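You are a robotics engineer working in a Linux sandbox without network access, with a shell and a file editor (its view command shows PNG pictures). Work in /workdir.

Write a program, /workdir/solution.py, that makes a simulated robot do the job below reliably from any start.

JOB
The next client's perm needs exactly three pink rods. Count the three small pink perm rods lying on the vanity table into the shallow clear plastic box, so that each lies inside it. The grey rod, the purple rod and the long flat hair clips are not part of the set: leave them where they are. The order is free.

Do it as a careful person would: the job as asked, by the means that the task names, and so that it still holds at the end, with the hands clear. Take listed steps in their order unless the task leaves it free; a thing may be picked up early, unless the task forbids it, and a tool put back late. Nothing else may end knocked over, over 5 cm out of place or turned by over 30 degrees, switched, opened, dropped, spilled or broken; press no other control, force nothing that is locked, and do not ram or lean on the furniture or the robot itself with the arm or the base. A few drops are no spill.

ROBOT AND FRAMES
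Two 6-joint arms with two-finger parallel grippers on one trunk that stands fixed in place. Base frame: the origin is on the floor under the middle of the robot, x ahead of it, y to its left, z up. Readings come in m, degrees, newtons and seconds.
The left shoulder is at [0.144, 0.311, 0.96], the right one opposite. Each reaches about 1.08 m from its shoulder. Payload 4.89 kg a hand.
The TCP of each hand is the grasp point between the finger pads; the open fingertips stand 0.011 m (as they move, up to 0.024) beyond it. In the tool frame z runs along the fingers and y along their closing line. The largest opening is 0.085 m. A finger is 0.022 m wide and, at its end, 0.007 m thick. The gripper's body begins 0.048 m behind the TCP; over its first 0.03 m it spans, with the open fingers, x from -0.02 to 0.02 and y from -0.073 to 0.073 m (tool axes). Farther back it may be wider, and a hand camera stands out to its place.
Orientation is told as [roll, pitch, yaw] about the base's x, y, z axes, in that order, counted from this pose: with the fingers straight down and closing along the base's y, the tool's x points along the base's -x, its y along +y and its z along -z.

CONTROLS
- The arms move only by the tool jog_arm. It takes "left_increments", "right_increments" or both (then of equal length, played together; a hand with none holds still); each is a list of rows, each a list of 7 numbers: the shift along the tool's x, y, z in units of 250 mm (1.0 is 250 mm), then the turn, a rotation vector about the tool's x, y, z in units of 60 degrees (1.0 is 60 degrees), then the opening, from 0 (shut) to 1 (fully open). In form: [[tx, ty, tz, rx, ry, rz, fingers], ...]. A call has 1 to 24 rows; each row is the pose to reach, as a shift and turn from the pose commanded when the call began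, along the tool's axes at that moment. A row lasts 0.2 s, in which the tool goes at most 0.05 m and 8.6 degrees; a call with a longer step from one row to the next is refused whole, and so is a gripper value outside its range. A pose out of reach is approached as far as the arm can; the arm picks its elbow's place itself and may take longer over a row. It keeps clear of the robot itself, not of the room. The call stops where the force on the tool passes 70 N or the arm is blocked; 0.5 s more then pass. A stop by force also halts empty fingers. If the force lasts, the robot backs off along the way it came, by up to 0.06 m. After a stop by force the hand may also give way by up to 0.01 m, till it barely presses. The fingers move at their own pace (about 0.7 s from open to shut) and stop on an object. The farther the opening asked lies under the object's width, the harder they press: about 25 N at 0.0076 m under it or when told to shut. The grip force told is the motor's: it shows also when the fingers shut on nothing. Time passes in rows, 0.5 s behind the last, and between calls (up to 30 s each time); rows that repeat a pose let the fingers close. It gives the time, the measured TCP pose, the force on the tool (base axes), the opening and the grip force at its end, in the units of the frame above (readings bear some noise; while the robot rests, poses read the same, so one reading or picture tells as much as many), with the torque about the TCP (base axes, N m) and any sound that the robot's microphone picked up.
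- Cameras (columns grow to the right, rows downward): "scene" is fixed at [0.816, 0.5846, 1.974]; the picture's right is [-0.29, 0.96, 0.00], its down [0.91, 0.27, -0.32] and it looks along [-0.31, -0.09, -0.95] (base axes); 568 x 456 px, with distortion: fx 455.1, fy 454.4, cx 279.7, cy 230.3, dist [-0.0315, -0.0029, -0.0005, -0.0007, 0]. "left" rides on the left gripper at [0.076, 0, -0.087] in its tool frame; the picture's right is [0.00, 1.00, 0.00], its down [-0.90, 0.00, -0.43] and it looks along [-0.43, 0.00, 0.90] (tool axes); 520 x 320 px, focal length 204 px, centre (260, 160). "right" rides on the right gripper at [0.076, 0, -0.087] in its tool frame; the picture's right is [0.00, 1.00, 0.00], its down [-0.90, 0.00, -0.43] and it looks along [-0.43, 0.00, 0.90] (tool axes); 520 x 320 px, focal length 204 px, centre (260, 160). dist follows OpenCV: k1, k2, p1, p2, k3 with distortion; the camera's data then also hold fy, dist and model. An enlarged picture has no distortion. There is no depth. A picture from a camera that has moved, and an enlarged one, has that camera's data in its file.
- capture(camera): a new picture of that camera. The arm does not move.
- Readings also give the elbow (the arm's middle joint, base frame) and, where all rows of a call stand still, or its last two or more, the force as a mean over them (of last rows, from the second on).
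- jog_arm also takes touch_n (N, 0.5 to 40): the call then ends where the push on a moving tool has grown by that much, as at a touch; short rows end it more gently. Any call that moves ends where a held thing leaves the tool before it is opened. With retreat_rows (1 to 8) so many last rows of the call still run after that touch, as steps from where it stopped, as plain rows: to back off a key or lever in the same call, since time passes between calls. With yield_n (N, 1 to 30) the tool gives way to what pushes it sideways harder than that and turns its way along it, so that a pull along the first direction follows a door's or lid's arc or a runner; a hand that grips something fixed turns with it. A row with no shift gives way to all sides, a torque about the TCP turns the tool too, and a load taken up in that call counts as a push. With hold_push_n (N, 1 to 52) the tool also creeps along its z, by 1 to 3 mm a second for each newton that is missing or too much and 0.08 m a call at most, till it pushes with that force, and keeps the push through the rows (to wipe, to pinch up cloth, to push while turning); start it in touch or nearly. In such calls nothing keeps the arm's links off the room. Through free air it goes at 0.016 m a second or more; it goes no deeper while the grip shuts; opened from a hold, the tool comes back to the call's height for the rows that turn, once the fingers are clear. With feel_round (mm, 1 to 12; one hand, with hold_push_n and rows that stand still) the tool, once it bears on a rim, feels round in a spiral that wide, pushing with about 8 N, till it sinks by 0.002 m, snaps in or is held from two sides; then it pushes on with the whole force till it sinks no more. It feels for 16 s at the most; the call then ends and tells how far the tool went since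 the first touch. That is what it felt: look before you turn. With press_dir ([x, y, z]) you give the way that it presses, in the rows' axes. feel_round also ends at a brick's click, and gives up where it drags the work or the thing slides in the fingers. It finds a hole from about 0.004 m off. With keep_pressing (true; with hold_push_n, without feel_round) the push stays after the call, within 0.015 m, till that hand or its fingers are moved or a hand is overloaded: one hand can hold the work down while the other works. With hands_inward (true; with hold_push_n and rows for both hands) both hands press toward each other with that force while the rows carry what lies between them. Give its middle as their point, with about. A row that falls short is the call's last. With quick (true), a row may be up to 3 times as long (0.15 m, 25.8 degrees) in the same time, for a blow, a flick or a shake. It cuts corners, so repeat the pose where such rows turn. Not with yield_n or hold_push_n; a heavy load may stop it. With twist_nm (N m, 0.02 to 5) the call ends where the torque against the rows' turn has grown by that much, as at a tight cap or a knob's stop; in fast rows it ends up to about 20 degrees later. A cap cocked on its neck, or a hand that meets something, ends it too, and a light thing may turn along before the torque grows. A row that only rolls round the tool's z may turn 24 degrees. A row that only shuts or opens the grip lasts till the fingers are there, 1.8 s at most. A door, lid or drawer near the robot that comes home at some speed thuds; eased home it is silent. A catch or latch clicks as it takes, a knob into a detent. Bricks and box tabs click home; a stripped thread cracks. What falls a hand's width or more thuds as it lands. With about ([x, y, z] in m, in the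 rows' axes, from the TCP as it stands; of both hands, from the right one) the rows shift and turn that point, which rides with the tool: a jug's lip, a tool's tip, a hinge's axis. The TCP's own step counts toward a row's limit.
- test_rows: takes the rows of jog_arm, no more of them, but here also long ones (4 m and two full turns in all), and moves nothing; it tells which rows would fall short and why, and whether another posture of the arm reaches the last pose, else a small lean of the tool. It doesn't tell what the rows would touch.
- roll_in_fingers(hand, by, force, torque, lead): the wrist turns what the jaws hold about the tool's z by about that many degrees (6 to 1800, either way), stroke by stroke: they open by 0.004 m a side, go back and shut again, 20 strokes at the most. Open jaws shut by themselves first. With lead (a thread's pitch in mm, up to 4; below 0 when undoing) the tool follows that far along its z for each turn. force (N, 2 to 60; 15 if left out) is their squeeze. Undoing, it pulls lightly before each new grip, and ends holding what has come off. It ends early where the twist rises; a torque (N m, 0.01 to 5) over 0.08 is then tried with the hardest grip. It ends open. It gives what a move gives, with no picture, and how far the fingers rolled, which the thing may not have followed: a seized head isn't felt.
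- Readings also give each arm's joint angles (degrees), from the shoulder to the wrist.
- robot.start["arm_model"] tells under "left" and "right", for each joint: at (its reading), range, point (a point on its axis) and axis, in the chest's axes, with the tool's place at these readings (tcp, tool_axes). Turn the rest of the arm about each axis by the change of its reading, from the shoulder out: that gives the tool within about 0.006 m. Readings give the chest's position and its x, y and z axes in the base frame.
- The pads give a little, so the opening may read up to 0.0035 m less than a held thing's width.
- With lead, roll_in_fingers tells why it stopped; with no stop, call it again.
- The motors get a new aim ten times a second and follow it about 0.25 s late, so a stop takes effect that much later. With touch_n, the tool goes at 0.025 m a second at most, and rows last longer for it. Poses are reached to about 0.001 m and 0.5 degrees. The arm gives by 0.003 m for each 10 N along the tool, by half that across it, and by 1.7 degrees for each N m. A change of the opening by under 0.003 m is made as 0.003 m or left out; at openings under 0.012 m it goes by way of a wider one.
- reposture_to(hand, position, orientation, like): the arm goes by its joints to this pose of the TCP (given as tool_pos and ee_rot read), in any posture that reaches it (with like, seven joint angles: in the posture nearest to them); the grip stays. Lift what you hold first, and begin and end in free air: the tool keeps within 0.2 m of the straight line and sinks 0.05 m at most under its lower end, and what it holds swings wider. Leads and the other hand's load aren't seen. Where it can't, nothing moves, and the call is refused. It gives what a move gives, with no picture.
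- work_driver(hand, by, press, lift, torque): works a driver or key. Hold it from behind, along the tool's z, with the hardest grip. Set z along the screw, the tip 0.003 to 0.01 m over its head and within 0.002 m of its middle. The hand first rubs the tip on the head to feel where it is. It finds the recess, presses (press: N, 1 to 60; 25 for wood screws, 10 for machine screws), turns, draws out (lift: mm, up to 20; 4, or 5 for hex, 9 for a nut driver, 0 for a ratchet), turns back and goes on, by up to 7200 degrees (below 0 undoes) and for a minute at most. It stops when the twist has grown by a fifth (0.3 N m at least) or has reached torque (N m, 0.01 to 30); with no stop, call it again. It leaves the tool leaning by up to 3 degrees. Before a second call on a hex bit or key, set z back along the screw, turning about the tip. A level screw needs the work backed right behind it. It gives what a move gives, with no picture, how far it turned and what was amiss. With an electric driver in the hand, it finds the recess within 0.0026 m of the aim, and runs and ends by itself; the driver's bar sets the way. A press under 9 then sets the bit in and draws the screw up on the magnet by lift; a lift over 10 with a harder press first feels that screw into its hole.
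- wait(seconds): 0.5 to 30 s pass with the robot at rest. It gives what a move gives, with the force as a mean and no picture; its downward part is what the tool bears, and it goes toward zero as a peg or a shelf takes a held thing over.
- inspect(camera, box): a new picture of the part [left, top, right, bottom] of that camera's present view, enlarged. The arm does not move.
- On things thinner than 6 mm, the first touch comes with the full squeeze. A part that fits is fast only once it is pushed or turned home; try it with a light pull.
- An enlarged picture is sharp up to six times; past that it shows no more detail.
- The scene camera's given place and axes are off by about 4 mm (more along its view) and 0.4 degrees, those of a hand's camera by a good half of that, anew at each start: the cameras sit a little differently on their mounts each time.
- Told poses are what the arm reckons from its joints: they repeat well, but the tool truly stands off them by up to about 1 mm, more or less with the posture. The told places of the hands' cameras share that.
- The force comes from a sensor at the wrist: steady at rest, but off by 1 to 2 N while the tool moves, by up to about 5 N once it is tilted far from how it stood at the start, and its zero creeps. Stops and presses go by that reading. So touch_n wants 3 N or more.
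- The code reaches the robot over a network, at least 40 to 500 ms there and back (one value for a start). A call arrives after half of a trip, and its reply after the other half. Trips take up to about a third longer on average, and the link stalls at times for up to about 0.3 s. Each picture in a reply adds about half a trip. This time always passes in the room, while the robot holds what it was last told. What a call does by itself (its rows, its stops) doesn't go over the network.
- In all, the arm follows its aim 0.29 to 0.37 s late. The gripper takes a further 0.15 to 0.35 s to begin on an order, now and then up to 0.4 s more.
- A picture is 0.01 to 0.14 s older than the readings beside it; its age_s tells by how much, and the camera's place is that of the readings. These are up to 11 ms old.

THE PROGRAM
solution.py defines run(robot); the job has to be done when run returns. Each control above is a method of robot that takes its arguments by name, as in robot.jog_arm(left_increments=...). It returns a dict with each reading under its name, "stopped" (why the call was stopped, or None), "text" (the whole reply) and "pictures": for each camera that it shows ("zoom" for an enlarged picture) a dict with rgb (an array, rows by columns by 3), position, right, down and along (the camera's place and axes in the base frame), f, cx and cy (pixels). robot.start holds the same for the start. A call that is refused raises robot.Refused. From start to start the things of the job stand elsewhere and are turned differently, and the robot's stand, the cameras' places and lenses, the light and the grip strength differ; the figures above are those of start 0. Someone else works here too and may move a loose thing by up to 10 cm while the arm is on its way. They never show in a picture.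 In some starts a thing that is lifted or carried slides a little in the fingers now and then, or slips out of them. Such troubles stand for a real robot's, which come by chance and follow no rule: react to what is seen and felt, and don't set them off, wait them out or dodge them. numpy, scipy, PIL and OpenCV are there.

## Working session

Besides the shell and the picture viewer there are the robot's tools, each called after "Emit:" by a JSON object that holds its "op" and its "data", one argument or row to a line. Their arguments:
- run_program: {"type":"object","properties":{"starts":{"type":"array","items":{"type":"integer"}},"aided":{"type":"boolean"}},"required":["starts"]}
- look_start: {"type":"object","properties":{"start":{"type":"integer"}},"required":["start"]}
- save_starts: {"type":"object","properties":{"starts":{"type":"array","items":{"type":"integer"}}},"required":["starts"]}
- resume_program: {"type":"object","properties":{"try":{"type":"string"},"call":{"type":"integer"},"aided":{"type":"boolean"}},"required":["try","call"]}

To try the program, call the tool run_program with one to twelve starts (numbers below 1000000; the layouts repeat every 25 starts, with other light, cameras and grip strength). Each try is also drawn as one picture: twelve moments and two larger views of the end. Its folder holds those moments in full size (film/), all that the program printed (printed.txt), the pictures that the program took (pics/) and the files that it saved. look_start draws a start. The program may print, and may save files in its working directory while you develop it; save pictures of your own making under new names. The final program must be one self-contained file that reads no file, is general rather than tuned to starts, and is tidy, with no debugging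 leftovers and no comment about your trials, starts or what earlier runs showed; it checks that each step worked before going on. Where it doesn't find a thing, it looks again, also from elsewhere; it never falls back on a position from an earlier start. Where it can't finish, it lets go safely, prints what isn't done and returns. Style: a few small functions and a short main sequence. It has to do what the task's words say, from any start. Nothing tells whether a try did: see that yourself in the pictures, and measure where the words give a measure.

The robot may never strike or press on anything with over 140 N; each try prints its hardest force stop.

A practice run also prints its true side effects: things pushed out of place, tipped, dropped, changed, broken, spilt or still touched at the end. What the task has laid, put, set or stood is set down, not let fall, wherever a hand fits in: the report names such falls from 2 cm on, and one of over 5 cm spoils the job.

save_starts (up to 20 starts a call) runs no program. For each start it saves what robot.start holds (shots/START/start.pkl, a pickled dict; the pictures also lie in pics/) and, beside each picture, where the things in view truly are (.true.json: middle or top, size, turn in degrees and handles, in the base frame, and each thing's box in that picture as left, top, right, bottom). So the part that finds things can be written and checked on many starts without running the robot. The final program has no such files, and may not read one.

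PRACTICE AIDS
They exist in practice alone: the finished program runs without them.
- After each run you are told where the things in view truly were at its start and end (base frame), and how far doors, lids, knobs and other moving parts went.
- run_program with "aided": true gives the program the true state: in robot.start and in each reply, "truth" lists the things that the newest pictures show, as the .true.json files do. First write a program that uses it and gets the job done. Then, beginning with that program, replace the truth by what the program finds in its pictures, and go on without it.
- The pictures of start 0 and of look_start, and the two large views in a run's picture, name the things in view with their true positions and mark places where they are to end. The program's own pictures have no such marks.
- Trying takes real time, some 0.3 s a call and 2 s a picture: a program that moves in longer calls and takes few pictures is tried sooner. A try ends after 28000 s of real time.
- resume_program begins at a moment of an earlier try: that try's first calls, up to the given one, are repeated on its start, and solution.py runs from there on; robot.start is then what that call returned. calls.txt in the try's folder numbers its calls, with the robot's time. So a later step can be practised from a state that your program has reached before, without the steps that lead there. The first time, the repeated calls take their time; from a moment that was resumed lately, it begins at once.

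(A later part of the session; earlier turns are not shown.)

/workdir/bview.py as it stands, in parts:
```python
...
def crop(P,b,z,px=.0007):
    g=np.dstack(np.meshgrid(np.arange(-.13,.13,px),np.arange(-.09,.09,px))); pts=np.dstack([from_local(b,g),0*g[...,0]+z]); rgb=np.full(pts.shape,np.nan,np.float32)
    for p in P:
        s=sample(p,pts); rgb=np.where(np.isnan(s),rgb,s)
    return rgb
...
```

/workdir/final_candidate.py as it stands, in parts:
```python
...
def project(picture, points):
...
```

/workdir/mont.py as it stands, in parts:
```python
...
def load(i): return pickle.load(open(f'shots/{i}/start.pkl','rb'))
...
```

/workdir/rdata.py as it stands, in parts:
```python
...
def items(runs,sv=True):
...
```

```bash
cd /workdir && python3 - <<'EOF'
from PIL import Image, ImageDraw
import glob
a=[Image.open(f'runs/016_start210/pics/{n}_right.png').convert('RGB') for n in ('059','061')]
W=Image.new('RGB',(1280,320+3*260))
for i,p in enumerate(a): W.paste(p,(i*640+60,0))
import json, numpy as np, solution as S
B={201:(.58,.568),204:(.858,-.106),207:(.861,-.106),210:(.916,.033),213:(.822,-.043),216:(.88,-.088),219:(.884,-.083),222:(.791,-.068),225:(.578,.415),228:(.827,-.068),231:(.872,-.013),234:(.584,.502)}
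for k,(s,b) in enumerate(B.items()):
    d=f'runs/016_start{s}/pics/'
    last=sorted(glob.glob(d+'*_scene.png'))[-1]
    best=None
    for z in sorted(glob.glob(d+'*_zoom.png')):
        if z<last: continue
        j=json.load(open(z[:-4]+'.json')); j=j.get('camera',j)
        im=Image.open(z).convert('RGB')
        pic={key:np.array(v) if isinstance(v,list) else v for key,v in j.items()}
        try:
            c=S.project(pic,np.array([[*b,.83],[b[0]+.14,b[1],.83]]))
        except Exception as e:
            print(j); raise
        dist=np.linalg.norm(c[0]-np.array(im.size)/2)
        if best is None or dist<best[0]: best=(dist,im,c)
    _,im,c=best; r=np.linalg.norm(c[1]-c[0])
    t=im.crop((int(c[0,0]-1.23*r),int(c[0,1]-r),int(c[0,0]+1.23*r),int(c[0,1]+r))).resize((320,260))
    ImageDraw.Draw(t).text((4,4),str(s),fill=(255,255,0))
    W.paste(t,(k%4*320,320+k//4*260))
W.save('pics/final_ends.png')
EOF
```

```text
(no output)
```

View /workdir/pics/final_ends.png

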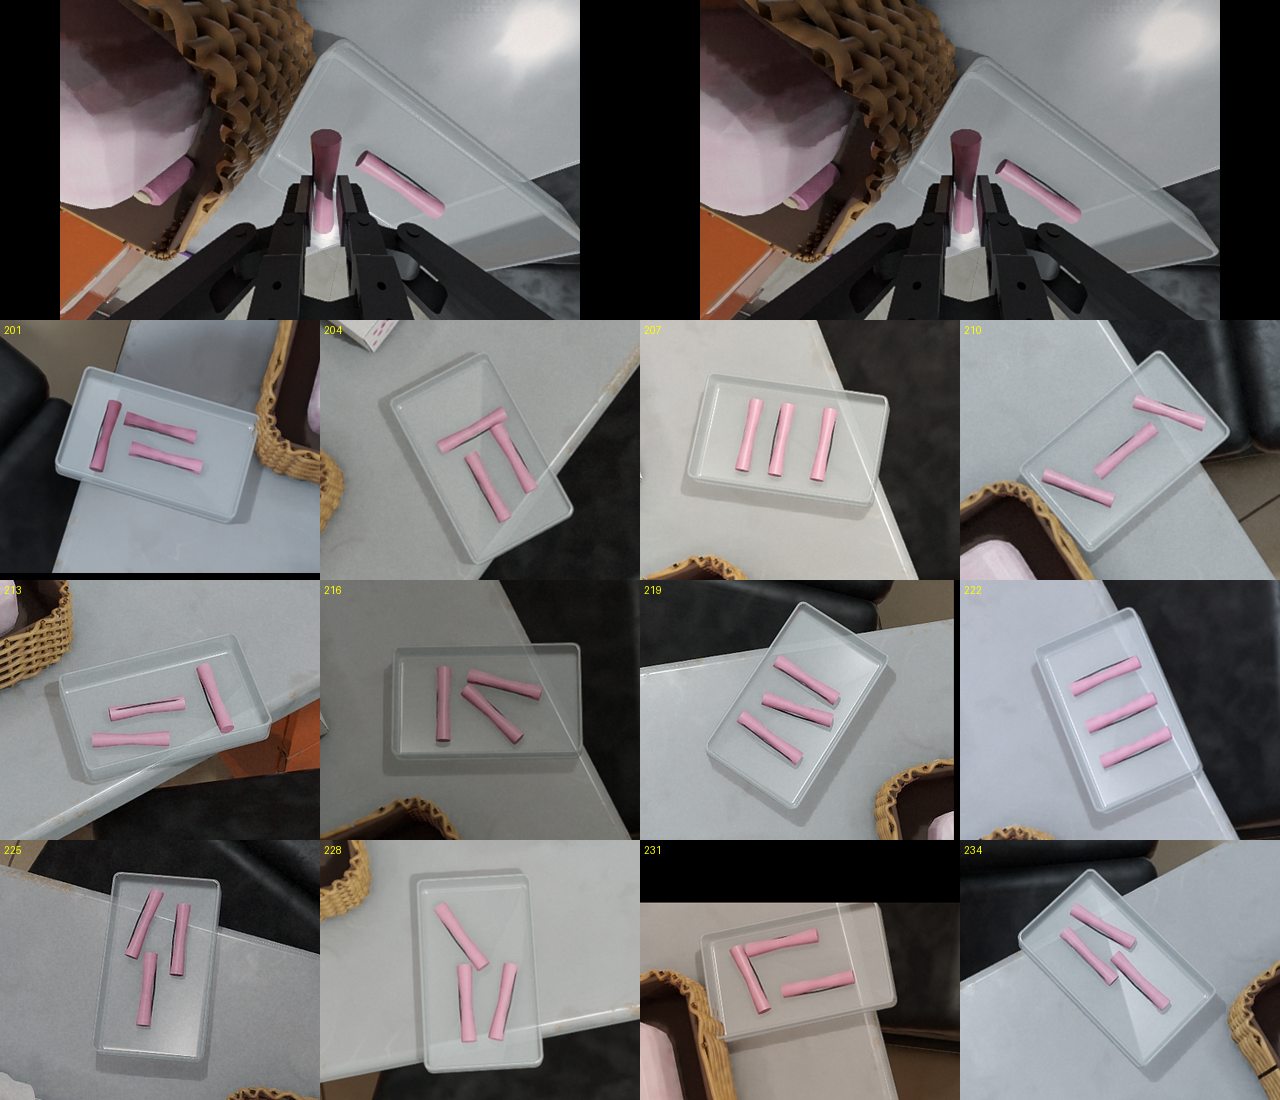

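```bash
cd /workdir && md5sum solution.py && grep -n "^import\|^from" solution.py && grep -nE "truth|pickle|open\(|imread|imwrite|\.save|log\(" solution.py; grep -n "#" solution.py
```

```text
9f8e07c3ffa85bfdd704b5c720681f83  solution.py
10:from collections import namedtuple
11:from contextlib import suppress
12:from copy import copy
13:from itertools import product
15:import cv2
16:import numpy as np
17:from scipy.spatial.transform import Rotation
168:        logs = np.log(np.nan_to_num(rgb) + 15)
23:CABINET_DEPTH = 0.16        # the cabinets at the table's ends, with their doors, begin here
24:CLUTTER_DEPTH = 0.225       # boxes, pots and bottles line the back of the table from here on
25:LANE_DEPTH = 0.08           # rods travel along this line, clear of the edge and the clutter
30:TIP_GAP = 0.0015            # kept between the fingertips and what is under them
31:HOVER = 0.046               # height of fingertips and carried rod over the table
32:MIN_SLACK = 0.003           # the arm is never stretched to within this of its full reach
34:MAX_COST = 150              # a plan that costs more runs into something
36:CELL, BOX_CELL = 0.0015, 0.002     # cell sizes of the views from above and of the box's search
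48:# ---------------------------------------------------------------- geometry
120:# ---------------------------------------------------------------- pictures
185:# ---------------------------------------------------------------- finding things
325:# ---------------------------------------------------------------- the hand and the arms
536:# ---------------------------------------------------------------- planning
714:# ---------------------------------------------------------------- the job
721:        self.span = None                    # the stretch of the table that is within reach
722:        self.misses = []                    # where an attempt has failed
844:                survey.rods.append(Thing(place[:2], place[3]))      # something lies there
```

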